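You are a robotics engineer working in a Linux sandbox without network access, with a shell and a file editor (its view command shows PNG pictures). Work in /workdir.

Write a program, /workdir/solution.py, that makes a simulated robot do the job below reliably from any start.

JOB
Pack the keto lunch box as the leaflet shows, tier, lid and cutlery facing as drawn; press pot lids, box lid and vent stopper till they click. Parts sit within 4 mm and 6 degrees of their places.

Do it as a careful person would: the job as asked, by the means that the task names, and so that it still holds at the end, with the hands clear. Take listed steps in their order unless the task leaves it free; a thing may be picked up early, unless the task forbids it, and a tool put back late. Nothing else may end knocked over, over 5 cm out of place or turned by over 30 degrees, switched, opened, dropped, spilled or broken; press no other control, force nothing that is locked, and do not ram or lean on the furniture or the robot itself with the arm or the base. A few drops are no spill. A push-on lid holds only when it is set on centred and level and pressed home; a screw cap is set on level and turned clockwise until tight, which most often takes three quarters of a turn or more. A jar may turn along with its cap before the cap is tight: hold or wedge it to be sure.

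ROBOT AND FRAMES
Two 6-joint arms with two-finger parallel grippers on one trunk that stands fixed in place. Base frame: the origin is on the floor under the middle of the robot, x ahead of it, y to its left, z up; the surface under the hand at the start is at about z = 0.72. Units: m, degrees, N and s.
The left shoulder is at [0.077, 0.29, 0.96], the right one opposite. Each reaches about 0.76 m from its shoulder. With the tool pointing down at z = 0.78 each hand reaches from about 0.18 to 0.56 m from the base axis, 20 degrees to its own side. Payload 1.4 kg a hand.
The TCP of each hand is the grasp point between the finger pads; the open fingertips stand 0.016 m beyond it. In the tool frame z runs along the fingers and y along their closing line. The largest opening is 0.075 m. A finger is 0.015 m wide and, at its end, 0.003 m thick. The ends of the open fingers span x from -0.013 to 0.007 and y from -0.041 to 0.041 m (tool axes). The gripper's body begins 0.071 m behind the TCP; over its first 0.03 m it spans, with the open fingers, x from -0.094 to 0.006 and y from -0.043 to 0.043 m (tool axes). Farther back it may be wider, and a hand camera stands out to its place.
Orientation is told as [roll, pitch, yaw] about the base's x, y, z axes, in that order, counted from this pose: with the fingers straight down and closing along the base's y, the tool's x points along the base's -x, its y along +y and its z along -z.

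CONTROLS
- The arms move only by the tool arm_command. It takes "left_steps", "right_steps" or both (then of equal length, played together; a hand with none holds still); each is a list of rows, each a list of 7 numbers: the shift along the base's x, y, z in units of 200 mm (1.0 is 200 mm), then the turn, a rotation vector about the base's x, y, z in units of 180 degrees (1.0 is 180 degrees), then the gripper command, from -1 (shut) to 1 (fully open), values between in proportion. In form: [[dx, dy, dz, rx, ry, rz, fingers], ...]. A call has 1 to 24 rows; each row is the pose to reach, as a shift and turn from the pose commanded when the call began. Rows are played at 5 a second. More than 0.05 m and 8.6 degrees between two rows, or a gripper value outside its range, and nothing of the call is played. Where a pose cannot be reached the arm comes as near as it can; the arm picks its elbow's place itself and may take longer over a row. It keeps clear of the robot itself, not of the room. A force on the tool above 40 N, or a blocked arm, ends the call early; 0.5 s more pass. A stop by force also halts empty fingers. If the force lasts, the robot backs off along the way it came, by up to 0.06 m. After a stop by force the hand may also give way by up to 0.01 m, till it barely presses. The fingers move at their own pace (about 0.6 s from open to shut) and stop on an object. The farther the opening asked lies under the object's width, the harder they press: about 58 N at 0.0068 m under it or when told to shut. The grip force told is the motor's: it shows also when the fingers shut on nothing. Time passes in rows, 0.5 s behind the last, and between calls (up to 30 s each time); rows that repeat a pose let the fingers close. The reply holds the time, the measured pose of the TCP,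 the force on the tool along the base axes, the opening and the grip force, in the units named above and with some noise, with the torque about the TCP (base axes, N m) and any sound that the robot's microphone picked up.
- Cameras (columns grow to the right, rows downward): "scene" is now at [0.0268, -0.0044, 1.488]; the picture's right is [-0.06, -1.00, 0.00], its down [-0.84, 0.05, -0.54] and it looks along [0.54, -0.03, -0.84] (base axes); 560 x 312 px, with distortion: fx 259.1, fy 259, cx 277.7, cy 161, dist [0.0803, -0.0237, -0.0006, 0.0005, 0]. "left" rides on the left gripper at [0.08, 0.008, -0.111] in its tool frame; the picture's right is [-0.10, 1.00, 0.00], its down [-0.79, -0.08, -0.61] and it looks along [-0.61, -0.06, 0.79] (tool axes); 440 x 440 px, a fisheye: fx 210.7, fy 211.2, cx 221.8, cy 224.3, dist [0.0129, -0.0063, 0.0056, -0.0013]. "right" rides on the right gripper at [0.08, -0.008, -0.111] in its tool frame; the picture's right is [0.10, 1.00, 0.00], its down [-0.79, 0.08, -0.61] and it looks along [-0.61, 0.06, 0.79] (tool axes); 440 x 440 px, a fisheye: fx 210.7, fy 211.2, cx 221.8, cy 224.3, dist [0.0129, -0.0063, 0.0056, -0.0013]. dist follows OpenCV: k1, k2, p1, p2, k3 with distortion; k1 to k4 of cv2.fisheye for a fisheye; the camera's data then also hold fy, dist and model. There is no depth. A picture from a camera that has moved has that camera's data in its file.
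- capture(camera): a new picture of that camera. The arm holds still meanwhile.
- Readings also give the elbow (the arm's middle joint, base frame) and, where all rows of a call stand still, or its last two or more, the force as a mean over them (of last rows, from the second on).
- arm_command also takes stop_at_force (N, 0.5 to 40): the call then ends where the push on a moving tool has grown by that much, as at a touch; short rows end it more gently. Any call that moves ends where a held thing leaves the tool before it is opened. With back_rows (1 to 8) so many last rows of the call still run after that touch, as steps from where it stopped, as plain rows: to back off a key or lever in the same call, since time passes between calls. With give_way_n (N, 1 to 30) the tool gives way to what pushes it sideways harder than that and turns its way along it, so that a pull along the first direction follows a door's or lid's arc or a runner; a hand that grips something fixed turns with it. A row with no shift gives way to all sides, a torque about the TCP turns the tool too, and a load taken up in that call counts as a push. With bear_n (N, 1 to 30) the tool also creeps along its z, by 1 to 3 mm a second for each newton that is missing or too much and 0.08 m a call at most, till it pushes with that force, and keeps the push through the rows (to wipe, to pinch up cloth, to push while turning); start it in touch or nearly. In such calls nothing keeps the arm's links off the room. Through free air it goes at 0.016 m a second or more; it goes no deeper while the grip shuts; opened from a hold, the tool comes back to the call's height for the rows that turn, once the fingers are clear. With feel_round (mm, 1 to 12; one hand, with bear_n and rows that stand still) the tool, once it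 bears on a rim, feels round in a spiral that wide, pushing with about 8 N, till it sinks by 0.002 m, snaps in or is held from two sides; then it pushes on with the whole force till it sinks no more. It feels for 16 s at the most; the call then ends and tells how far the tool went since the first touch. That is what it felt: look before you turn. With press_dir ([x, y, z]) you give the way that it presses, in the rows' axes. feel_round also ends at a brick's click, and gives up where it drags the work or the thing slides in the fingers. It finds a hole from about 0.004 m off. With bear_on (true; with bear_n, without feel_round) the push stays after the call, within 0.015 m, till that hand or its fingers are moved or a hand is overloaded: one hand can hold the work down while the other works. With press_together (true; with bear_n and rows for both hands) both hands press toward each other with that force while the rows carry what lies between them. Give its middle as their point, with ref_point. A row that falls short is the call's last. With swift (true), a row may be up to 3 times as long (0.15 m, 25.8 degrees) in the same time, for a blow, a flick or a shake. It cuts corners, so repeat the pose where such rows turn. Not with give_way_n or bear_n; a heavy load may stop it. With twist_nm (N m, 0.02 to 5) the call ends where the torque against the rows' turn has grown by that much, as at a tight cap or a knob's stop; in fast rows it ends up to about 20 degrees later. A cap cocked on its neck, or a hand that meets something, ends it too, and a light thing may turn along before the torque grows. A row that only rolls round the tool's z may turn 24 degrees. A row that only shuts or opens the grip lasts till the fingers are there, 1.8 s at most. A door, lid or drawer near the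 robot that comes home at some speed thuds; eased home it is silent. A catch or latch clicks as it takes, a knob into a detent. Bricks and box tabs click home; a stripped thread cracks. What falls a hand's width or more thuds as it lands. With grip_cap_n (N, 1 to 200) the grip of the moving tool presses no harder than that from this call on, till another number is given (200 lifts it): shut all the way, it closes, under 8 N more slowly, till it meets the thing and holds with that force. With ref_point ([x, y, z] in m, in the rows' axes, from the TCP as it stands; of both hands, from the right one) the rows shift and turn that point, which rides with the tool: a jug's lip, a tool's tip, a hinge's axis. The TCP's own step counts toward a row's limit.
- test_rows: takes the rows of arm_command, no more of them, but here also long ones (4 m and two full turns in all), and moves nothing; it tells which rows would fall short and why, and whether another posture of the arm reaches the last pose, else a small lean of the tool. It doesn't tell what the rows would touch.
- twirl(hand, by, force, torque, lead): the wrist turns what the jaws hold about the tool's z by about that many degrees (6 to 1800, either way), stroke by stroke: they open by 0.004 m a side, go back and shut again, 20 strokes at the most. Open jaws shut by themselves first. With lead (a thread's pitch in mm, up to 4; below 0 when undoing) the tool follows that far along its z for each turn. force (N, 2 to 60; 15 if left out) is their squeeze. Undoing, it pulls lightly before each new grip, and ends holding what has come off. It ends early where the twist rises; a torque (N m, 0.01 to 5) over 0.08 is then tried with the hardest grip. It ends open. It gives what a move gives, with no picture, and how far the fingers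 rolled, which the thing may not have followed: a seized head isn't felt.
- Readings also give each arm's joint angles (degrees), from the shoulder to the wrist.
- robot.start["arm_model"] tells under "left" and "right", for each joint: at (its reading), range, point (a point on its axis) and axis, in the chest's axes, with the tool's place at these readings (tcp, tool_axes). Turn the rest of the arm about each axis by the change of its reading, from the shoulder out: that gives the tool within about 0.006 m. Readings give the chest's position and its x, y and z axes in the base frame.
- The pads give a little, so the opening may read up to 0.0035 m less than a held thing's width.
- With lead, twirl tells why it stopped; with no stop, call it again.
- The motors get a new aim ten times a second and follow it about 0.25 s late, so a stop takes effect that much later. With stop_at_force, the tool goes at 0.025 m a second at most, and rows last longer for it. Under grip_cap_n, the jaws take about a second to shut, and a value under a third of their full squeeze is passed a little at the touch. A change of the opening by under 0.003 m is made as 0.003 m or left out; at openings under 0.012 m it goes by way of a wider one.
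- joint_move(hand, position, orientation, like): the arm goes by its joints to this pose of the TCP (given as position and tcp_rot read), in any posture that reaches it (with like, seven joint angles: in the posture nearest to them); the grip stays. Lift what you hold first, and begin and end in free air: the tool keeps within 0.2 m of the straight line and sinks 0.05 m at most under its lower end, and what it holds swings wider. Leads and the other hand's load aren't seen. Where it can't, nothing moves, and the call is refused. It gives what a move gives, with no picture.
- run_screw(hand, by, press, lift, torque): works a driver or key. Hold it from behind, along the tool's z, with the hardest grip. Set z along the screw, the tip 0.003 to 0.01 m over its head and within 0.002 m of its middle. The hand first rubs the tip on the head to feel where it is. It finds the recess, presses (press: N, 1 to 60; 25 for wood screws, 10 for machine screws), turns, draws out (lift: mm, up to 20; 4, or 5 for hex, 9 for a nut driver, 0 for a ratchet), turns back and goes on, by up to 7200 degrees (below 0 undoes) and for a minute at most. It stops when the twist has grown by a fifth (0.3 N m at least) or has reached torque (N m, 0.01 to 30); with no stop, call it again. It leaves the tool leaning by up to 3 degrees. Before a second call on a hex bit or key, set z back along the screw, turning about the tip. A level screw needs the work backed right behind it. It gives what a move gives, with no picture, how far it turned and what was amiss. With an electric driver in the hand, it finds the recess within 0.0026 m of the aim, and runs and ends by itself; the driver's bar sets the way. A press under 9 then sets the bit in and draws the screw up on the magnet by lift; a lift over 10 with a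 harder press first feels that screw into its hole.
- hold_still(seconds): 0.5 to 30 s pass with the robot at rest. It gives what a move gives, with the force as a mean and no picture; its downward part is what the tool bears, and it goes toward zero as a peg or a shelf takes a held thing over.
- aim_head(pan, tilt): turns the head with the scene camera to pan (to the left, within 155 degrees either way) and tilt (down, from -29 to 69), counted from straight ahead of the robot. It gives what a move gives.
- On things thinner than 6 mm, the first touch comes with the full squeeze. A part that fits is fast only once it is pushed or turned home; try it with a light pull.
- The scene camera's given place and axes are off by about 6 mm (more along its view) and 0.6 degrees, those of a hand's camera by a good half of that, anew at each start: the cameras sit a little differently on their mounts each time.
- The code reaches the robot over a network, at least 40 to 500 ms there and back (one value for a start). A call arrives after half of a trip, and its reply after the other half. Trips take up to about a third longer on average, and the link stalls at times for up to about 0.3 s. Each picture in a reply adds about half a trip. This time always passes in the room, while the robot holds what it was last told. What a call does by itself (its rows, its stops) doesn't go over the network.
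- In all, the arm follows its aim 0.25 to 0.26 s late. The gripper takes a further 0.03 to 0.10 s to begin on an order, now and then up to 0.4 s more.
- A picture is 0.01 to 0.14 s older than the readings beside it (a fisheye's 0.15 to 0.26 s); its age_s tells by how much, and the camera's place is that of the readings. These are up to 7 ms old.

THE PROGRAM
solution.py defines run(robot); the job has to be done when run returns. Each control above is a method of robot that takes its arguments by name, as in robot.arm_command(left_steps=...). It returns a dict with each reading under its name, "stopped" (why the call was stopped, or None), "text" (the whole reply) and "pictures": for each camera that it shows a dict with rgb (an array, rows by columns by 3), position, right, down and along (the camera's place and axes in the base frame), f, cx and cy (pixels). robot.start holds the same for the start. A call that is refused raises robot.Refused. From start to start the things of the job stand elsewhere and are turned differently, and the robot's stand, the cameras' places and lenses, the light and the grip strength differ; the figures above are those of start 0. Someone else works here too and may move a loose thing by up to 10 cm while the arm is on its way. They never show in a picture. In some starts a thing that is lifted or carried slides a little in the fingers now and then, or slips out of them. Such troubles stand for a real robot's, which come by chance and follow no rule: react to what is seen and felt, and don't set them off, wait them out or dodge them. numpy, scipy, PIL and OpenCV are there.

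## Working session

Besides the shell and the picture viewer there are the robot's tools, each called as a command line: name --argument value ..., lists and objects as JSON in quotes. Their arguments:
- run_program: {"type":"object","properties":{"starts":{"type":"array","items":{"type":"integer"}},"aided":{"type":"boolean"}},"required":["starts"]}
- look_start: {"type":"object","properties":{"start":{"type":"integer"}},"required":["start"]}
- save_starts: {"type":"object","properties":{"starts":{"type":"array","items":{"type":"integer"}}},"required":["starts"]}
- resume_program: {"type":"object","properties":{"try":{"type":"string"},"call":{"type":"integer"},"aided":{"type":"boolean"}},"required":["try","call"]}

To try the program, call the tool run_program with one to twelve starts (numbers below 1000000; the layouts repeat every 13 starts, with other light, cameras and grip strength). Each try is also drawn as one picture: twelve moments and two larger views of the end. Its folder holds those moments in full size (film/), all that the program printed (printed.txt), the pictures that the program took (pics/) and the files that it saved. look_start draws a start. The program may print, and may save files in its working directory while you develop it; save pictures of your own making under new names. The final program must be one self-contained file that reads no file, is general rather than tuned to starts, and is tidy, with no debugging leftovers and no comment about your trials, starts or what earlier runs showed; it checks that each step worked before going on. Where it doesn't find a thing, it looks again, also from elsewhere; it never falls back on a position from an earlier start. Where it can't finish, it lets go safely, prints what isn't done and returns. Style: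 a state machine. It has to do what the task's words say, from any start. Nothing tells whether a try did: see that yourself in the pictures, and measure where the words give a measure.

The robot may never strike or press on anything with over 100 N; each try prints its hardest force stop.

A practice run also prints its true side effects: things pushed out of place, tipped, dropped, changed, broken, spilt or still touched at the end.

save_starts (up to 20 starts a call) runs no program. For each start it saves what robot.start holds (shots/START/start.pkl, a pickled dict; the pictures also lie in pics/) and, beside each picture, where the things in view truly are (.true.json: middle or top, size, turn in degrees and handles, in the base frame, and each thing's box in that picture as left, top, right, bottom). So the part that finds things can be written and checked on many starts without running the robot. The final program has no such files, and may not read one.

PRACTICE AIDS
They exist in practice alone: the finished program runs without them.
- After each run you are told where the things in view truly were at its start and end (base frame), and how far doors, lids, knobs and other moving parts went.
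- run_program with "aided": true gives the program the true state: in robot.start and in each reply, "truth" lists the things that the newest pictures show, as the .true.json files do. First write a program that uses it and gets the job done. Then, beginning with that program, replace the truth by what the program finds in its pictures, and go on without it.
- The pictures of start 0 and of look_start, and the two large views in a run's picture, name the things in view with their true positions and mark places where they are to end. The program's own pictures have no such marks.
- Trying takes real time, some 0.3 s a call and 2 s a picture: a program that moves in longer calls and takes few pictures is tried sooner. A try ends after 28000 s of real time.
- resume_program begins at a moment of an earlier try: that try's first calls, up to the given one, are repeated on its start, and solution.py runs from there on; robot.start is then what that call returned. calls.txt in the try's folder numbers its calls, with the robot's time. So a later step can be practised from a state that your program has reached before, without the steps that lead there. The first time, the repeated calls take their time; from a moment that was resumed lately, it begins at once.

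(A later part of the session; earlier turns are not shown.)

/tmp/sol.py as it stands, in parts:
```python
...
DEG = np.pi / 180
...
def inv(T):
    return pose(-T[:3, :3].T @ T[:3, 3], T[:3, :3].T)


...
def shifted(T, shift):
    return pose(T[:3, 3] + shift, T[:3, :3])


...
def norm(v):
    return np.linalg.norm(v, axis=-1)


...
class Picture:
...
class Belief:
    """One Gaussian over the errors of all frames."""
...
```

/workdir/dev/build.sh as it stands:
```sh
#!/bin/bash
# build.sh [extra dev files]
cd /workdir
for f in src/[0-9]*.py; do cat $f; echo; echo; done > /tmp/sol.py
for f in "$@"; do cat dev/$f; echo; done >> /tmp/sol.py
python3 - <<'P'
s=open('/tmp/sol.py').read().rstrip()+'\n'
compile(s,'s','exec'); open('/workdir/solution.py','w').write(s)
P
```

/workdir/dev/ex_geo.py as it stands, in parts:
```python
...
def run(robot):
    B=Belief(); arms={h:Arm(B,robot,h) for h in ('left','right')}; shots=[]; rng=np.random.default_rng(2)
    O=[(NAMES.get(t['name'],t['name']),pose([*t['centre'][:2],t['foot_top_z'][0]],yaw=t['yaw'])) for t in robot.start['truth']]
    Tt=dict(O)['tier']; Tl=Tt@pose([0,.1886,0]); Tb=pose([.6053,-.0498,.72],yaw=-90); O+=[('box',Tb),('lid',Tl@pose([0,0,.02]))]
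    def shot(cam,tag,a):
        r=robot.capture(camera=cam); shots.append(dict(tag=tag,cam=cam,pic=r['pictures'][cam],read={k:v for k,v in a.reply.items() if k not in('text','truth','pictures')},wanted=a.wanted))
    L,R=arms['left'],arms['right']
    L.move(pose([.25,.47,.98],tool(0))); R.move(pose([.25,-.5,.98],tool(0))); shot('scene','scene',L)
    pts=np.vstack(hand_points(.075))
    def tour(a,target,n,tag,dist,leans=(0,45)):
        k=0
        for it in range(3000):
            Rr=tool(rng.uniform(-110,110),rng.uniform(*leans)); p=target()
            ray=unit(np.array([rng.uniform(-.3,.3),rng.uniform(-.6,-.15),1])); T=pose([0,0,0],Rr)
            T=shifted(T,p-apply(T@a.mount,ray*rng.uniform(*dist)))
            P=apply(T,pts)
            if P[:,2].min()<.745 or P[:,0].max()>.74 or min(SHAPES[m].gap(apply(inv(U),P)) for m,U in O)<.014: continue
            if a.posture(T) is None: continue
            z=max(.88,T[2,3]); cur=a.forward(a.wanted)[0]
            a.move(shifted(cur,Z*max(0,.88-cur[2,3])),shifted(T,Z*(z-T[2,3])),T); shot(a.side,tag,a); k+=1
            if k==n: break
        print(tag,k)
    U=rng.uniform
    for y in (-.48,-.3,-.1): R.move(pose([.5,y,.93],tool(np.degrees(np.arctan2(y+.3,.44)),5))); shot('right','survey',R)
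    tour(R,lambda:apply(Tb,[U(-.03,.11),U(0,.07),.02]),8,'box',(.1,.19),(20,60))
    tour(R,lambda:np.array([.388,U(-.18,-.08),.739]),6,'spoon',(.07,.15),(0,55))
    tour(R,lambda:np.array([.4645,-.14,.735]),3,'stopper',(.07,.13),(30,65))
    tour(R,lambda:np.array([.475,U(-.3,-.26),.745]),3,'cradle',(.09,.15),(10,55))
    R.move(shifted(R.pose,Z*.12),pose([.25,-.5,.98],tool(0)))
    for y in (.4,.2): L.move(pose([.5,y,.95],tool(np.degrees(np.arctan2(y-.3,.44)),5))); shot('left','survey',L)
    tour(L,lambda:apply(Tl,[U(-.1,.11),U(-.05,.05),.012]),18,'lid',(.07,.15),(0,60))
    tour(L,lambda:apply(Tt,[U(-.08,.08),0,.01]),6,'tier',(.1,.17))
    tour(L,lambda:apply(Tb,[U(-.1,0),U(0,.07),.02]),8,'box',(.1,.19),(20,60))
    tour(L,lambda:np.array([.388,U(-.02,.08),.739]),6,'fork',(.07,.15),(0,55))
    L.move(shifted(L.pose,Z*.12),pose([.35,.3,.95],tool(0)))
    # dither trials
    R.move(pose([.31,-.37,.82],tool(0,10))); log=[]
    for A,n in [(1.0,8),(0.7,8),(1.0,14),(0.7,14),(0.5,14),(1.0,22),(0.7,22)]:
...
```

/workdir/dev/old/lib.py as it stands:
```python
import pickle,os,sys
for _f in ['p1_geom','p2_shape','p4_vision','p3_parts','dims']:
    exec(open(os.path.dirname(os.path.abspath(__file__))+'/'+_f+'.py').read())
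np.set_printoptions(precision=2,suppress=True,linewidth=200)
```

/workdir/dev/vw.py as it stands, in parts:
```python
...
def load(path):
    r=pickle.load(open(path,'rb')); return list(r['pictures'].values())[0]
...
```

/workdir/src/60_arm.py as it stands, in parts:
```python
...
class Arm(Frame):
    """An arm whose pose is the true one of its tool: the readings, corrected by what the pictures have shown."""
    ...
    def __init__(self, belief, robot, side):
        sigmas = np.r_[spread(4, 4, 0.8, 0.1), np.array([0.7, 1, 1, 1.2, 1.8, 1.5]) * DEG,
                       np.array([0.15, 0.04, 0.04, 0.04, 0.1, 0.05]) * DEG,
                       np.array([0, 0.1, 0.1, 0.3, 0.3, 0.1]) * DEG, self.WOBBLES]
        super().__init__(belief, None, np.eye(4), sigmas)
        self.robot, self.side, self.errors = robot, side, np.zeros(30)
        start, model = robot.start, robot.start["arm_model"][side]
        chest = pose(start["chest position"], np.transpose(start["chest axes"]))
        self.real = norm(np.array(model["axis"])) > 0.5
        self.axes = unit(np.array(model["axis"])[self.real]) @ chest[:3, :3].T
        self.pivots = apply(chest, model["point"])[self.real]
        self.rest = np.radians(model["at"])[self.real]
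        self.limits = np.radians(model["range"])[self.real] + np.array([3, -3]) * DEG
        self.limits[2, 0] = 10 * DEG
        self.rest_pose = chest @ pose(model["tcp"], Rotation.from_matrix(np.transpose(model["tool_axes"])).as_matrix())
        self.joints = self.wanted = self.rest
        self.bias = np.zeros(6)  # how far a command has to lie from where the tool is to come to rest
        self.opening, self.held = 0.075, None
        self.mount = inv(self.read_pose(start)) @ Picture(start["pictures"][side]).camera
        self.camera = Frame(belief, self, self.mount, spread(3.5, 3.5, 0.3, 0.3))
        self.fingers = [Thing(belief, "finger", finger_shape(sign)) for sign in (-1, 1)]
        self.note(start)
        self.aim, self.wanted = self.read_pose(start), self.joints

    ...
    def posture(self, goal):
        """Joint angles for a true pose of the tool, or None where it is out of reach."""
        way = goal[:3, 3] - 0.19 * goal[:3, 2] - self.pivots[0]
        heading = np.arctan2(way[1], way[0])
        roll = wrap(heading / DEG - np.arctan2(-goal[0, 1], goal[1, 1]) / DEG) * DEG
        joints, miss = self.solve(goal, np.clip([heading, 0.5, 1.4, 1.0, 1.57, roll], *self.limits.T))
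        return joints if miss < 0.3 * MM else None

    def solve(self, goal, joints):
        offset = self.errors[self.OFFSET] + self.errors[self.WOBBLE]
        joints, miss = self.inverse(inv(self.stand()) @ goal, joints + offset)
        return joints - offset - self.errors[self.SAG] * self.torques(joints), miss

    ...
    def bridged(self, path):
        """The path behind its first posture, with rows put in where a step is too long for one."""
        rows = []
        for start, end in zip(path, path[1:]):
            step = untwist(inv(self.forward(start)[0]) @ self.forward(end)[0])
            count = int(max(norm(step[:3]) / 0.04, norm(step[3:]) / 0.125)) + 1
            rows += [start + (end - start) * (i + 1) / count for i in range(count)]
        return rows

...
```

run_program --starts '[2,3]' --aided true

```text
start 2: the program crashed; ended at 165 s after 78 calls; force stops 1, the hardest at 40 N; side effects: none; picture: runs/009_start2/film.png
truly, at the start (base frame, m): upper tier middle [0.575, 0.214, 0.752], turned 6.0 degrees; dip pot middle [0.56, -0.394, 0.748], turned -90.0 degrees; hard boiled egg middle [0.56, -0.242, 0.758], turned -90.0 degrees; hard boiled egg middle [0.56, -0.318, 0.758], turned -90.0 degrees; dip pot middle [0.56, -0.47, 0.748], turned -90.0 degrees; waxed cheese round middle [0.637, -0.242, 0.737], turned -90.0 degrees; waxed cheese round middle [0.637, -0.318, 0.737], turned -90.0 degrees; almond cup middle [0.475, -0.56, 0.742], turned -90.0 degrees; lunch fork middle [0.388, 0.028, 0.739], turned -90.0 degrees; lunch spoon middle [0.388, -0.128, 0.739], turned -90.0 degrees; divider middle [0.446, 0.003, 0.758], turned -90.0 degrees; divider middle [0.486, 0.003, 0.758], turned -90.0 degrees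; ice pack middle [0.475, -0.442, 0.737], turned 0.0 degrees; egg cradle middle [0.474, -0.28, 0.752], turned 0.0 degrees; olive cup middle [0.555, -0.56, 0.742], turned -90.0 degrees; blueberry cup middle [0.635, -0.56, 0.742], turned -90.0 degrees
truly, at the end (base frame, m): upper tier middle [0.575, 0.214, 0.752], turned 6.0 degrees; dip pot middle [0.56, -0.394, 0.748], turned -90.0 degrees; hard boiled egg middle [0.56, -0.242, 0.758], turned -90.0 degrees; hard boiled egg middle [0.56, -0.318, 0.758], turned -90.0 degrees; dip pot middle [0.56, -0.47, 0.748], turned -90.0 degrees; waxed cheese round middle [0.637, -0.242, 0.737], turned -90.0 degrees; waxed cheese round middle [0.637, -0.318, 0.737], turned -90.0 degrees; almond cup middle [0.475, -0.56, 0.742], turned -90.0 degrees; lunch fork middle [0.388, 0.028, 0.739], turned -90.0 degrees; lunch spoon middle [0.388, -0.128, 0.739], turned -90.0 degrees; divider middle [0.446, 0.003, 0.758], turned -90.0 degrees; divider middle [0.486, 0.003, 0.758], turned -90.0 degrees; ice pack middle [0.475, -0.442, 0.737], turned 0.0 degrees; egg cradle middle [0.474, -0.28, 0.752], turned 0.0 degrees; olive cup middle [0.555, -0.56, 0.742], turned -90.0 degrees; blueberry cup middle [0.635, -0.56, 0.742], turned -90.0 degrees
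box 8
spoon 6
stopper 3
cradle 3
Traceback (most recent call last):
  File "solution.py", line 801, in run
    tour(L,lambda:apply(Tl,[U(-.1,.11),U(-.05,.05),.012]),18,'lid',(.07,.15),(0,60))
    ~~~~^^^^^^^^^^^^^^^^^^^^^^^^^^^^^^^^^^^^^^^^^^^^^^^^^^^^^^^^^^^^^^^^^^^^^^^^^^^^
  File "solution.py", line 790, in tour
    a.move(shifted(cur,Z*max(0,.88-cur[2,3])),shifted(T,Z*(z-T[2,3])),T); shot(a.side,tag,a); k+=1
    ~~~~~~^^^^^^^^^^^^^^^^^^^^^^^^^^^^^^^^^^^^^^^^^^^^^^^^^^^^^^^^^^^^^^
  File "solution.py", line 759, in move
    self.play(path[1:] + path[-1:], **options)
    ~~~~~~~~~^^^^^^^^^^^^^^^^^^^^^^^^^^^^^^^^^
  File "solution.py", line 726, in play
    raise Stopped(reply["stopped"] or "out of reach")
<run_path>.Stopped: stopped in row 5 (left hand): the force on the tool passed its limit at 40 N (the readings are from after the stop); the commanded pose is now the measured one

start 3: the program crashed; ended at 147 s after 63 calls; force stops 0; side effects: none; picture: runs/009_start3/film.png
truly, at the start (base frame, m): upper tier middle [0.549, 0.196, 0.752], turned -1.0 degrees; dip pot middle [0.56, -0.394, 0.748], turned -90.0 degrees; hard boiled egg middle [0.56, -0.242, 0.758], turned -90.0 degrees; hard boiled egg middle [0.56, -0.318, 0.758], turned -90.0 degrees; dip pot middle [0.56, -0.47, 0.748], turned -90.0 degrees; waxed cheese round middle [0.637, -0.242, 0.737], turned -90.0 degrees; waxed cheese round middle [0.637, -0.318, 0.737], turned -90.0 degrees; almond cup middle [0.475, -0.56, 0.742], turned -90.0 degrees; lunch fork middle [0.388, 0.028, 0.739], turned -90.0 degrees; lunch spoon middle [0.388, -0.128, 0.739], turned -90.0 degrees; divider middle [0.446, 0.002, 0.758], turned -90.0 degrees; divider middle [0.486, 0.002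, 0.758], turned -90.0 degrees; ice pack middle [0.475, -0.442, 0.737], turned 0.0 degrees; egg cradle middle [0.474, -0.28, 0.752], turned 0.0 degrees; olive cup middle [0.555, -0.56, 0.742], turned -90.0 degrees; blueberry cup middle [0.635, -0.56, 0.742], turned -90.0 degrees
truly, at the end (base frame, m): upper tier middle [0.549, 0.196, 0.752], turned -1.0 degrees; dip pot middle [0.56, -0.394, 0.748], turned -90.0 degrees; hard boiled egg middle [0.56, -0.242, 0.758], turned -90.0 degrees; hard boiled egg middle [0.56, -0.318, 0.758], turned -90.0 degrees; dip pot middle [0.56, -0.47, 0.748], turned -90.0 degrees; waxed cheese round middle [0.637, -0.242, 0.737], turned -90.0 degrees; waxed cheese round middle [0.637, -0.318, 0.737], turned -90.0 degrees; almond cup middle [0.475, -0.56, 0.742], turned -90.0 degrees; lunch fork middle [0.388, 0.028, 0.739], turned -90.0 degrees; lunch spoon middle [0.388, -0.128, 0.739], turned -90.0 degrees; divider middle [0.446, 0.002, 0.758], turned -90.0 degrees; divider middle [0.486, 0.002, 0.758], turned -90.0 degrees; ice pack middle [0.475, -0.442, 0.737], turned 0.0 degrees; egg cradle middle [0.474, -0.28, 0.752], turned 0.0 degrees; olive cup middle [0.555, -0.56, 0.742], turned -90.0 degrees; blueberry cup middle [0.635, -0.56, 0.742], turned -90.0 degrees
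box 8
spoon 6
stopper 3
cradle 3
Traceback (most recent call last):
  File "solution.py", line 801, in run
    tour(L,lambda:apply(Tl,[U(-.1,.11),U(-.05,.05),.012]),18,'lid',(.07,.15),(0,60))
    ~~~~^^^^^^^^^^^^^^^^^^^^^^^^^^^^^^^^^^^^^^^^^^^^^^^^^^^^^^^^^^^^^^^^^^^^^^^^^^^^
  File "solution.py", line 790, in tour
    a.move(shifted(cur,Z*max(0,.88-cur[2,3])),shifted(T,Z*(z-T[2,3])),T); shot(a.side,tag,a); k+=1
    ~~~~~~^^^^^^^^^^^^^^^^^^^^^^^^^^^^^^^^^^^^^^^^^^^^^^^^^^^^^^^^^^^^^^
  File "solution.py", line 759, in move
    self.play(path[1:] + path[-1:], **options)
    ~~~~~~~~~^^^^^^^^^^^^^^^^^^^^^^^^^^^^^^^^^
  File "solution.py", line 721, in play
    reply = self.robot.arm_command(**{self.side + "_steps": np.array(rows).tolist()}, **options)
Refused: row 4 steps farther than a row can; nothing moved
```

```bash
cd /workdir; tail -4 runs/009_start2/calls.txt | cut -c1-1500; echo; tail -2 runs/009_start3/calls.txt | cut -c1-900; ls runs/009_start2/film
```

```text
75 160.9 s arm_command
76 162.5 s arm_command
77 162.6 s capture
78 164.7 s arm_command

61 141.2 s arm_command
62 146.7 s arm_command
00_0s.png
01_10s.png
02_26s.png
03_42s.png
04_54s.png
05_66s.png
06_78s.png
07_92s.png
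08_111s.png
09_129s.png
10_151s.png
11_165s.png
```

View /workdir/runs/009_start2/film.png

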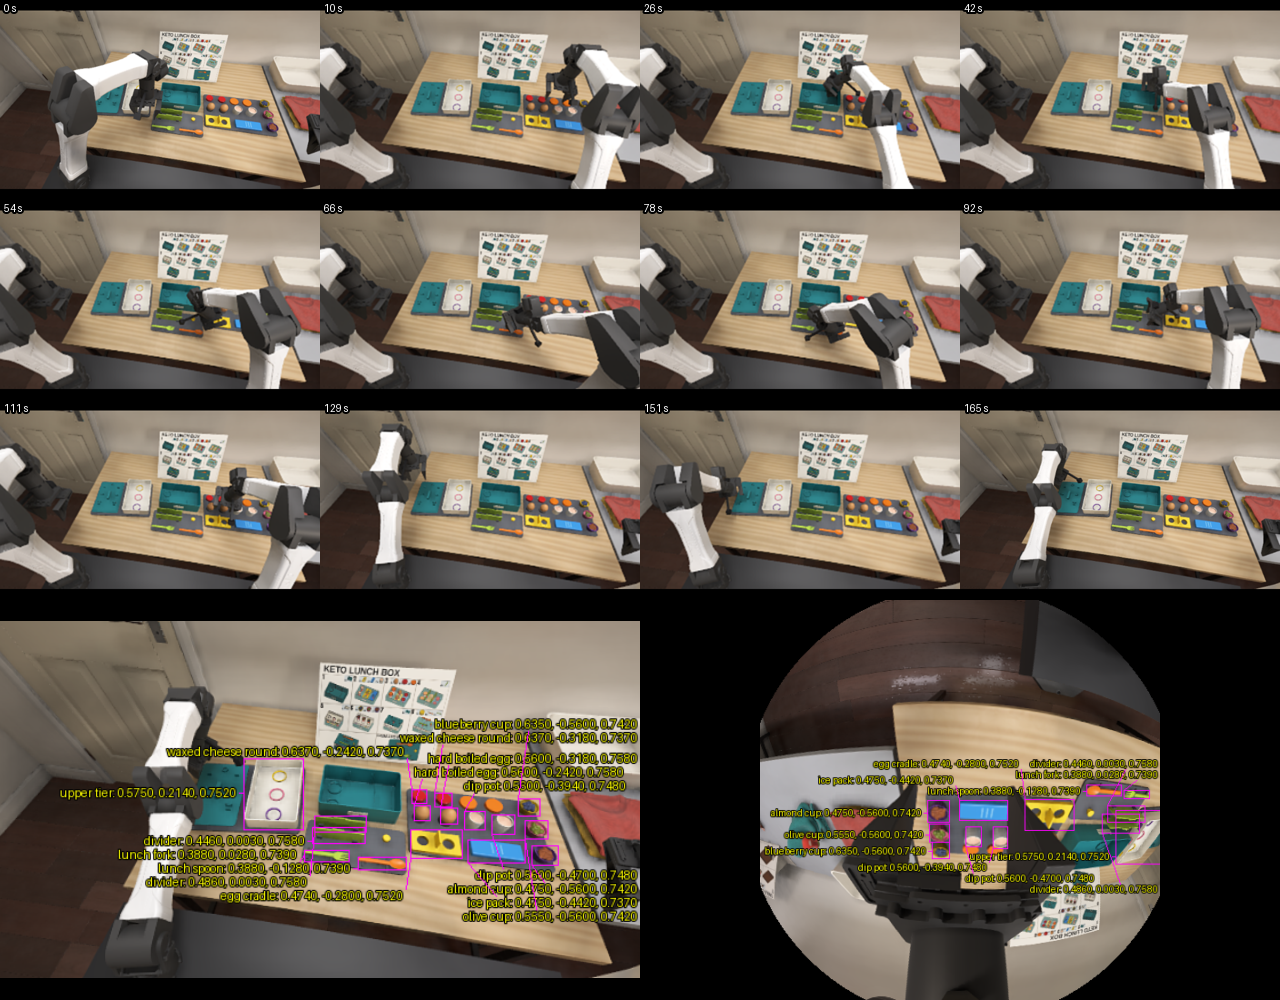

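```bash
cd /workdir/dev; cat >> lib.py <<'E'
def load_pics(d):
    out=[]
    for f in sorted(glob.glob(f'/workdir/runs/{d}/pics/*.png'),key=lambda f:(int(os.path.basename(f).split('_')[0]),f)):
        if not os.path.exists(f[:-3]+'json'): continue
        j=json.load(open(f[:-3]+'json')); j['rgb']=cv2.imread(f)[...,::-1]; b=os.path.basename(f)[:-4].split('_'); j['call']=int(b[0]); j['cam']=b[1]; out.append(j)
    return out
def start_of(i):
    class Rb: start=pickle.load(open(f'/workdir/shots/{i}/start.pkl','rb'))
    return Rb
E
cat ../runs/009_start2/pics/077_left.json; cat > t3.py <<'E'
from lib import *
P=load_pics('009_start2'); a=Arm(Belief(),start_of(2),'left')
for p in P[-6:]:
    T=Picture(p).camera@inv(a.mount); q=a.posture(T); print(p['call'],T[:3,3]*1e3,None if q is None else q/DEG); 
    if q is not None: print('  lifted',a.solve(shifted(T,Z*max(0,.88-T[2,3])),q)[0]/DEG)
E
python3 t3.py
```

```text
{"position": [0.4437, 0.3994, 1.0374], "right": [-0.1267, 0.9915, 0.0302], "down": [0.5363, 0.0429, 0.8429], "along": [0.8344, 0.123, -0.5372], "f": 210.7, "cx": 221.8, "cy": 224.3, "fy": 211.2, "dist": [0.0129, -0.0063, 0.0056, -0.0013], "model": "fisheye", "age_s": 0.234}84 [556.93 358.89 805.24] [-15.28  53.84  69.12  49.    49.76 -78.91]
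  lifted [-15.28  49.35  59.95  62.65  49.76 -78.91]
86 [578.15 341.86 807.92] [-13.12  59.59  57.74  55.45  48.71 -80.48]
  lifted [-13.12  56.7   46.7   69.38  48.71 -80.48]
88 [598.79 429.72 807.27] [-25.56  58.47  69.05  27.33  34.12 -62.29]
  lifted [-25.56  52.37  63.3   39.18  34.12 -62.29]
91 [515.65 467.54 803.04] [-20.77  33.55 114.89 -13.89  87.43  -2.89]
  lifted [-20.77  23.4  109.45   1.69  87.43  -2.89]
93 [646.62 417.14 814.03] [-14.86  50.82  84.37  -6.4   73.45 -13.43]
  lifted [-14.86  44.08  80.21   4.51  73.45 -13.43]
97 [590.1  440.28 797.32] [ -9.97  71.69  33.75  65.47 119.67  71.31]
  lifted [-10.02  76.8   10.    85.   119.65  71.05]
```

```bash
cd /workdir; python3 - <<'E'
s=open('src/60_arm.py').read()
s=s.replace("self.limits[2, 0] = 10 * DEG","self.limits[2, 0] = 22 * DEG  # a straighter elbow makes friction read as a great force")
s=s.replace("count = int(max(norm(step[:3]) / 0.04, norm(step[3:]) / 0.125)) + 1","count = int(max(norm(step[:3]) / 0.04, norm(step[3:]) / 0.125, norm(end - start) / 0.17)) + 1")
open('src/60_arm.py','w').write(s)
s=open('dev/ex_geo.py').read()
a=s.index("    for y in (-.48,-.3,-.1)"); b=s.index("    for y in (.4,.2)")
s=s[:a]+s[b:]
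s=s.replace("if a.posture(T) is None: continue","if a.posture(T) is None or a.posture(shifted(T,Z*max(0,.87-T[2,3]))) is None: continue").replace("default_rng(2)","default_rng(5)").replace(",18,'lid'",",14,'lid'")
open('dev/ex_geo.py','w').write(s)
E
dev/build.sh ex_geo.py
```

```text
(no output)
```

run_program --starts '[2]' --aided true

```text
start 2: the program crashed; ended at 58 s after 26 calls; force stops 1, the hardest at 40 N; side effects: none; picture: runs/010_start2/film.png
truly, at the start (base frame, m): upper tier middle [0.575, 0.214, 0.752], turned 6.0 degrees; dip pot middle [0.56, -0.394, 0.748], turned -90.0 degrees; hard boiled egg middle [0.56, -0.242, 0.758], turned -90.0 degrees; hard boiled egg middle [0.56, -0.318, 0.758], turned -90.0 degrees; dip pot middle [0.56, -0.47, 0.748], turned -90.0 degrees; waxed cheese round middle [0.637, -0.242, 0.737], turned -90.0 degrees; waxed cheese round middle [0.637, -0.318, 0.737], turned -90.0 degrees; almond cup middle [0.475, -0.56, 0.742], turned -90.0 degrees; lunch fork middle [0.388, 0.028, 0.739], turned -90.0 degrees; lunch spoon middle [0.388, -0.128, 0.739], turned -90.0 degrees; divider middle [0.446, 0.003, 0.758], turned -90.0 degrees; divider middle [0.486, 0.003, 0.758], turned -90.0 degrees; ice pack middle [0.475, -0.442, 0.737], turned 0.0 degrees; egg cradle middle [0.474, -0.28, 0.752], turned 0.0 degrees; olive cup middle [0.555, -0.56, 0.742], turned -90.0 degrees; blueberry cup middle [0.635, -0.56, 0.742], turned -90.0 degrees
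truly, at the end (base frame, m): upper tier middle [0.575, 0.214, 0.752], turned 6.0 degrees; dip pot middle [0.56, -0.394, 0.748], turned -90.0 degrees; hard boiled egg middle [0.56, -0.242, 0.758], turned -90.0 degrees; hard boiled egg middle [0.56, -0.318, 0.758], turned -90.0 degrees; dip pot middle [0.56, -0.47, 0.748], turned -90.0 degrees; waxed cheese round middle [0.637, -0.242, 0.737], turned -90.0 degrees; waxed cheese round middle [0.637, -0.318, 0.737], turned -90.0 degrees; almond cup middle [0.475, -0.56, 0.742], turned -90.0 degrees; lunch fork middle [0.388, 0.028, 0.739], turned -90.0 degrees; lunch spoon middle [0.388, -0.128, 0.739], turned -90.0 degrees; divider middle [0.446, 0.003, 0.758], turned -90.0 degrees; divider middle [0.486, 0.003, 0.758], turned -90.0 degrees; ice pack middle [0.475, -0.442, 0.737], turned 0.0 degrees; egg cradle middle [0.474, -0.28, 0.752], turned 0.0 degrees; olive cup middle [0.555, -0.56, 0.742], turned -90.0 degrees; blueberry cup middle [0.635, -0.56, 0.742], turned -90.0 degrees
Traceback (most recent call last):
  File "solution.py", line 795, in run
    tour(L,lambda:apply(Tl,[U(-.1,.11),U(-.05,.05),.012]),14,'lid',(.07,.15),(0,60))
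    ~~~~^^^^^^^^^^^^^^^^^^^^^^^^^^^^^^^^^^^^^^^^^^^^^^^^^^^^^^^^^^^^^^^^^^^^^^^^^^^^
  File "solution.py", line 790, in tour
    a.move(shifted(cur,Z*max(0,.88-cur[2,3])),shifted(T,Z*(z-T[2,3])),T); shot(a.side,tag,a); k+=1
    ~~~~~~^^^^^^^^^^^^^^^^^^^^^^^^^^^^^^^^^^^^^^^^^^^^^^^^^^^^^^^^^^^^^^
  File "solution.py", line 759, in move
    self.play(path[1:] + path[-1:], **options)
    ~~~~~~~~~^^^^^^^^^^^^^^^^^^^^^^^^^^^^^^^^^
  File "solution.py", line 726, in play
    raise Stopped(reply["stopped"] or "out of reach")
<run_path>.Stopped: stopped in row 1 (left hand): the force on the tool passed its limit at 40 N (the readings are from after the stop); the commanded pose is now the measured one
```

```bash
cd /workdir && ls -la . src dev runs && wc -l src/* dev/*.py
```

```text
.:
total 84
drwxr-xr-x  9 agent agent  4096 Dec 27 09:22 .
drwxr-xr-x 22 root  root   4096 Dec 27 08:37 ..
drwxr-xr-x  3 agent agent  4096 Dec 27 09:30 dev
drwxr-xr-x  2 agent agent  4096 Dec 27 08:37 pics
drwxr-xr-x 14 agent agent  4096 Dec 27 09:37 runs
drwxr-xr-x 15 agent agent  4096 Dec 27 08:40 shots
-rw-r--r--  1 agent agent 41985 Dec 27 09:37 solution.py
drwxr-xr-x  2 agent agent  4096 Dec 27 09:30 src
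drwxr-xr-x  3 agent agent  4096 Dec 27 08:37 start0
drwxr-xr-x  2 agent agent  4096 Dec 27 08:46 v

dev:
total 110340
drwxr-xr-x 3 agent agent      4096 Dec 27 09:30 .
drwxr-xr-x 9 agent agent      4096 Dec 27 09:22 ..
-rw-r--r-- 1 agent agent      5529 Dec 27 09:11 ba.py
-rw-r--r-- 1 agent agent 112891505 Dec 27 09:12 ba1.pkl
-rwxr-xr-x 1 agent agent       301 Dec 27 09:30 build.sh
-rw-r--r-- 1 agent agent      2642 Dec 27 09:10 dims.py
-rw-r--r-- 1 agent agent      2853 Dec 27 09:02 ex_base.py
-rw-r--r-- 1 agent agent      2854 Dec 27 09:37 ex_geo.py
-rw-r--r-- 1 agent agent      4107 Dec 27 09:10 fit0.py
-rw-r--r-- 1 agent agent      1626 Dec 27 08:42 kin.py
-rw-r--r-- 1 agent agent      2133 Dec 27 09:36 lib.py
drwxr-xr-x 2 agent agent      4096 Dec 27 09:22 old
-rw-r--r-- 1 agent agent      1649 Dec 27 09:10 p1_geom.py
-rw-r--r-- 1 agent agent      7229 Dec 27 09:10 p2_shape.py
-rw-r--r-- 1 agent agent       366 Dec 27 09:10 p3_parts.py
-rw-r--r-- 1 agent agent      3722 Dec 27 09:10 p4_vision.py
-rw-r--r-- 1 agent agent       789 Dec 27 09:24 t1.py
-rw-r--r-- 1 agent agent      1789 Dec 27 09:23 t2.py
-rw-r--r-- 1 agent agent       300 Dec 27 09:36 t3.py
-rw-r--r-- 1 agent agent       933 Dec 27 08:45 vw.py

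runs:
total 56
drwxr-xr-x 14 agent agent 4096 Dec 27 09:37 .
drwxr-xr-x  9 agent agent 4096 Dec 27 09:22 ..
drwxr-xr-x  3 agent agent 4096 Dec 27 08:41 002_start0
drwxr-xr-x  4 agent agent 4096 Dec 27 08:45 003_start0
drwxr-xr-x  4 agent agent 4096 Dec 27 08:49 004_start0
drwxr-xr-x  4 agent agent 4096 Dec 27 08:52 005_start0
drwxr-xr-x  4 agent agent 4096 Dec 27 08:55 006_start0
drwxr-xr-x  4 agent agent 4096 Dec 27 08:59 007_start0
drwxr-xr-x  4 agent agent 4096 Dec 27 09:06 008_start0
drwxr-xr-x  4 agent agent 4096 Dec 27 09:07 008_start1
drwxr-xr-x  4 agent agent 4096 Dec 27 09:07 008_start5
drwxr-xr-x  4 agent agent 4096 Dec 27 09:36 009_start2
drwxr-xr-x  4 agent agent 4096 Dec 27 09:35 009_start3
drwxr-xr-x  4 agent agent 4096 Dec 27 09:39 010_start2

src:
total 60
drwxr-xr-x 2 agent agent 4096 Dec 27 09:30 .
drwxr-xr-x 9 agent agent 4096 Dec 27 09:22 ..
-rw-r--r-- 1 agent agent 2302 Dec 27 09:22 10_geom.py
-rw-r--r-- 1 agent agent 9317 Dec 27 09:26 20_shape.py
-rw-r--r-- 1 agent agent 3159 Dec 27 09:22 30_parts.py
-rw-r--r-- 1 agent agent 8199 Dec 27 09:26 40_picture.py
-rw-r--r-- 1 agent agent 6143 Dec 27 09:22 50_belief.py
-rw-r--r-- 1 agent agent 9999 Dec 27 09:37 60_arm.py
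   96 src/10_geom.py
  166 src/20_shape.py
   47 src/30_parts.py
  137 src/40_picture.py
  133 src/50_belief.py
  177 src/60_arm.py
   91 dev/ba.py
   34 dev/dims.py
   52 dev/ex_base.py
   41 dev/ex_geo.py
   58 dev/fit0.py
   35 dev/kin.py
   29 dev/lib.py
   74 dev/p1_geom.py
  136 dev/p2_shape.py
    6 dev/p3_parts.py
   70 dev/p4_vision.py
   13 dev/t1.py
   24 dev/t2.py
    5 dev/t3.py
   17 dev/vw.py
 1441 total
```

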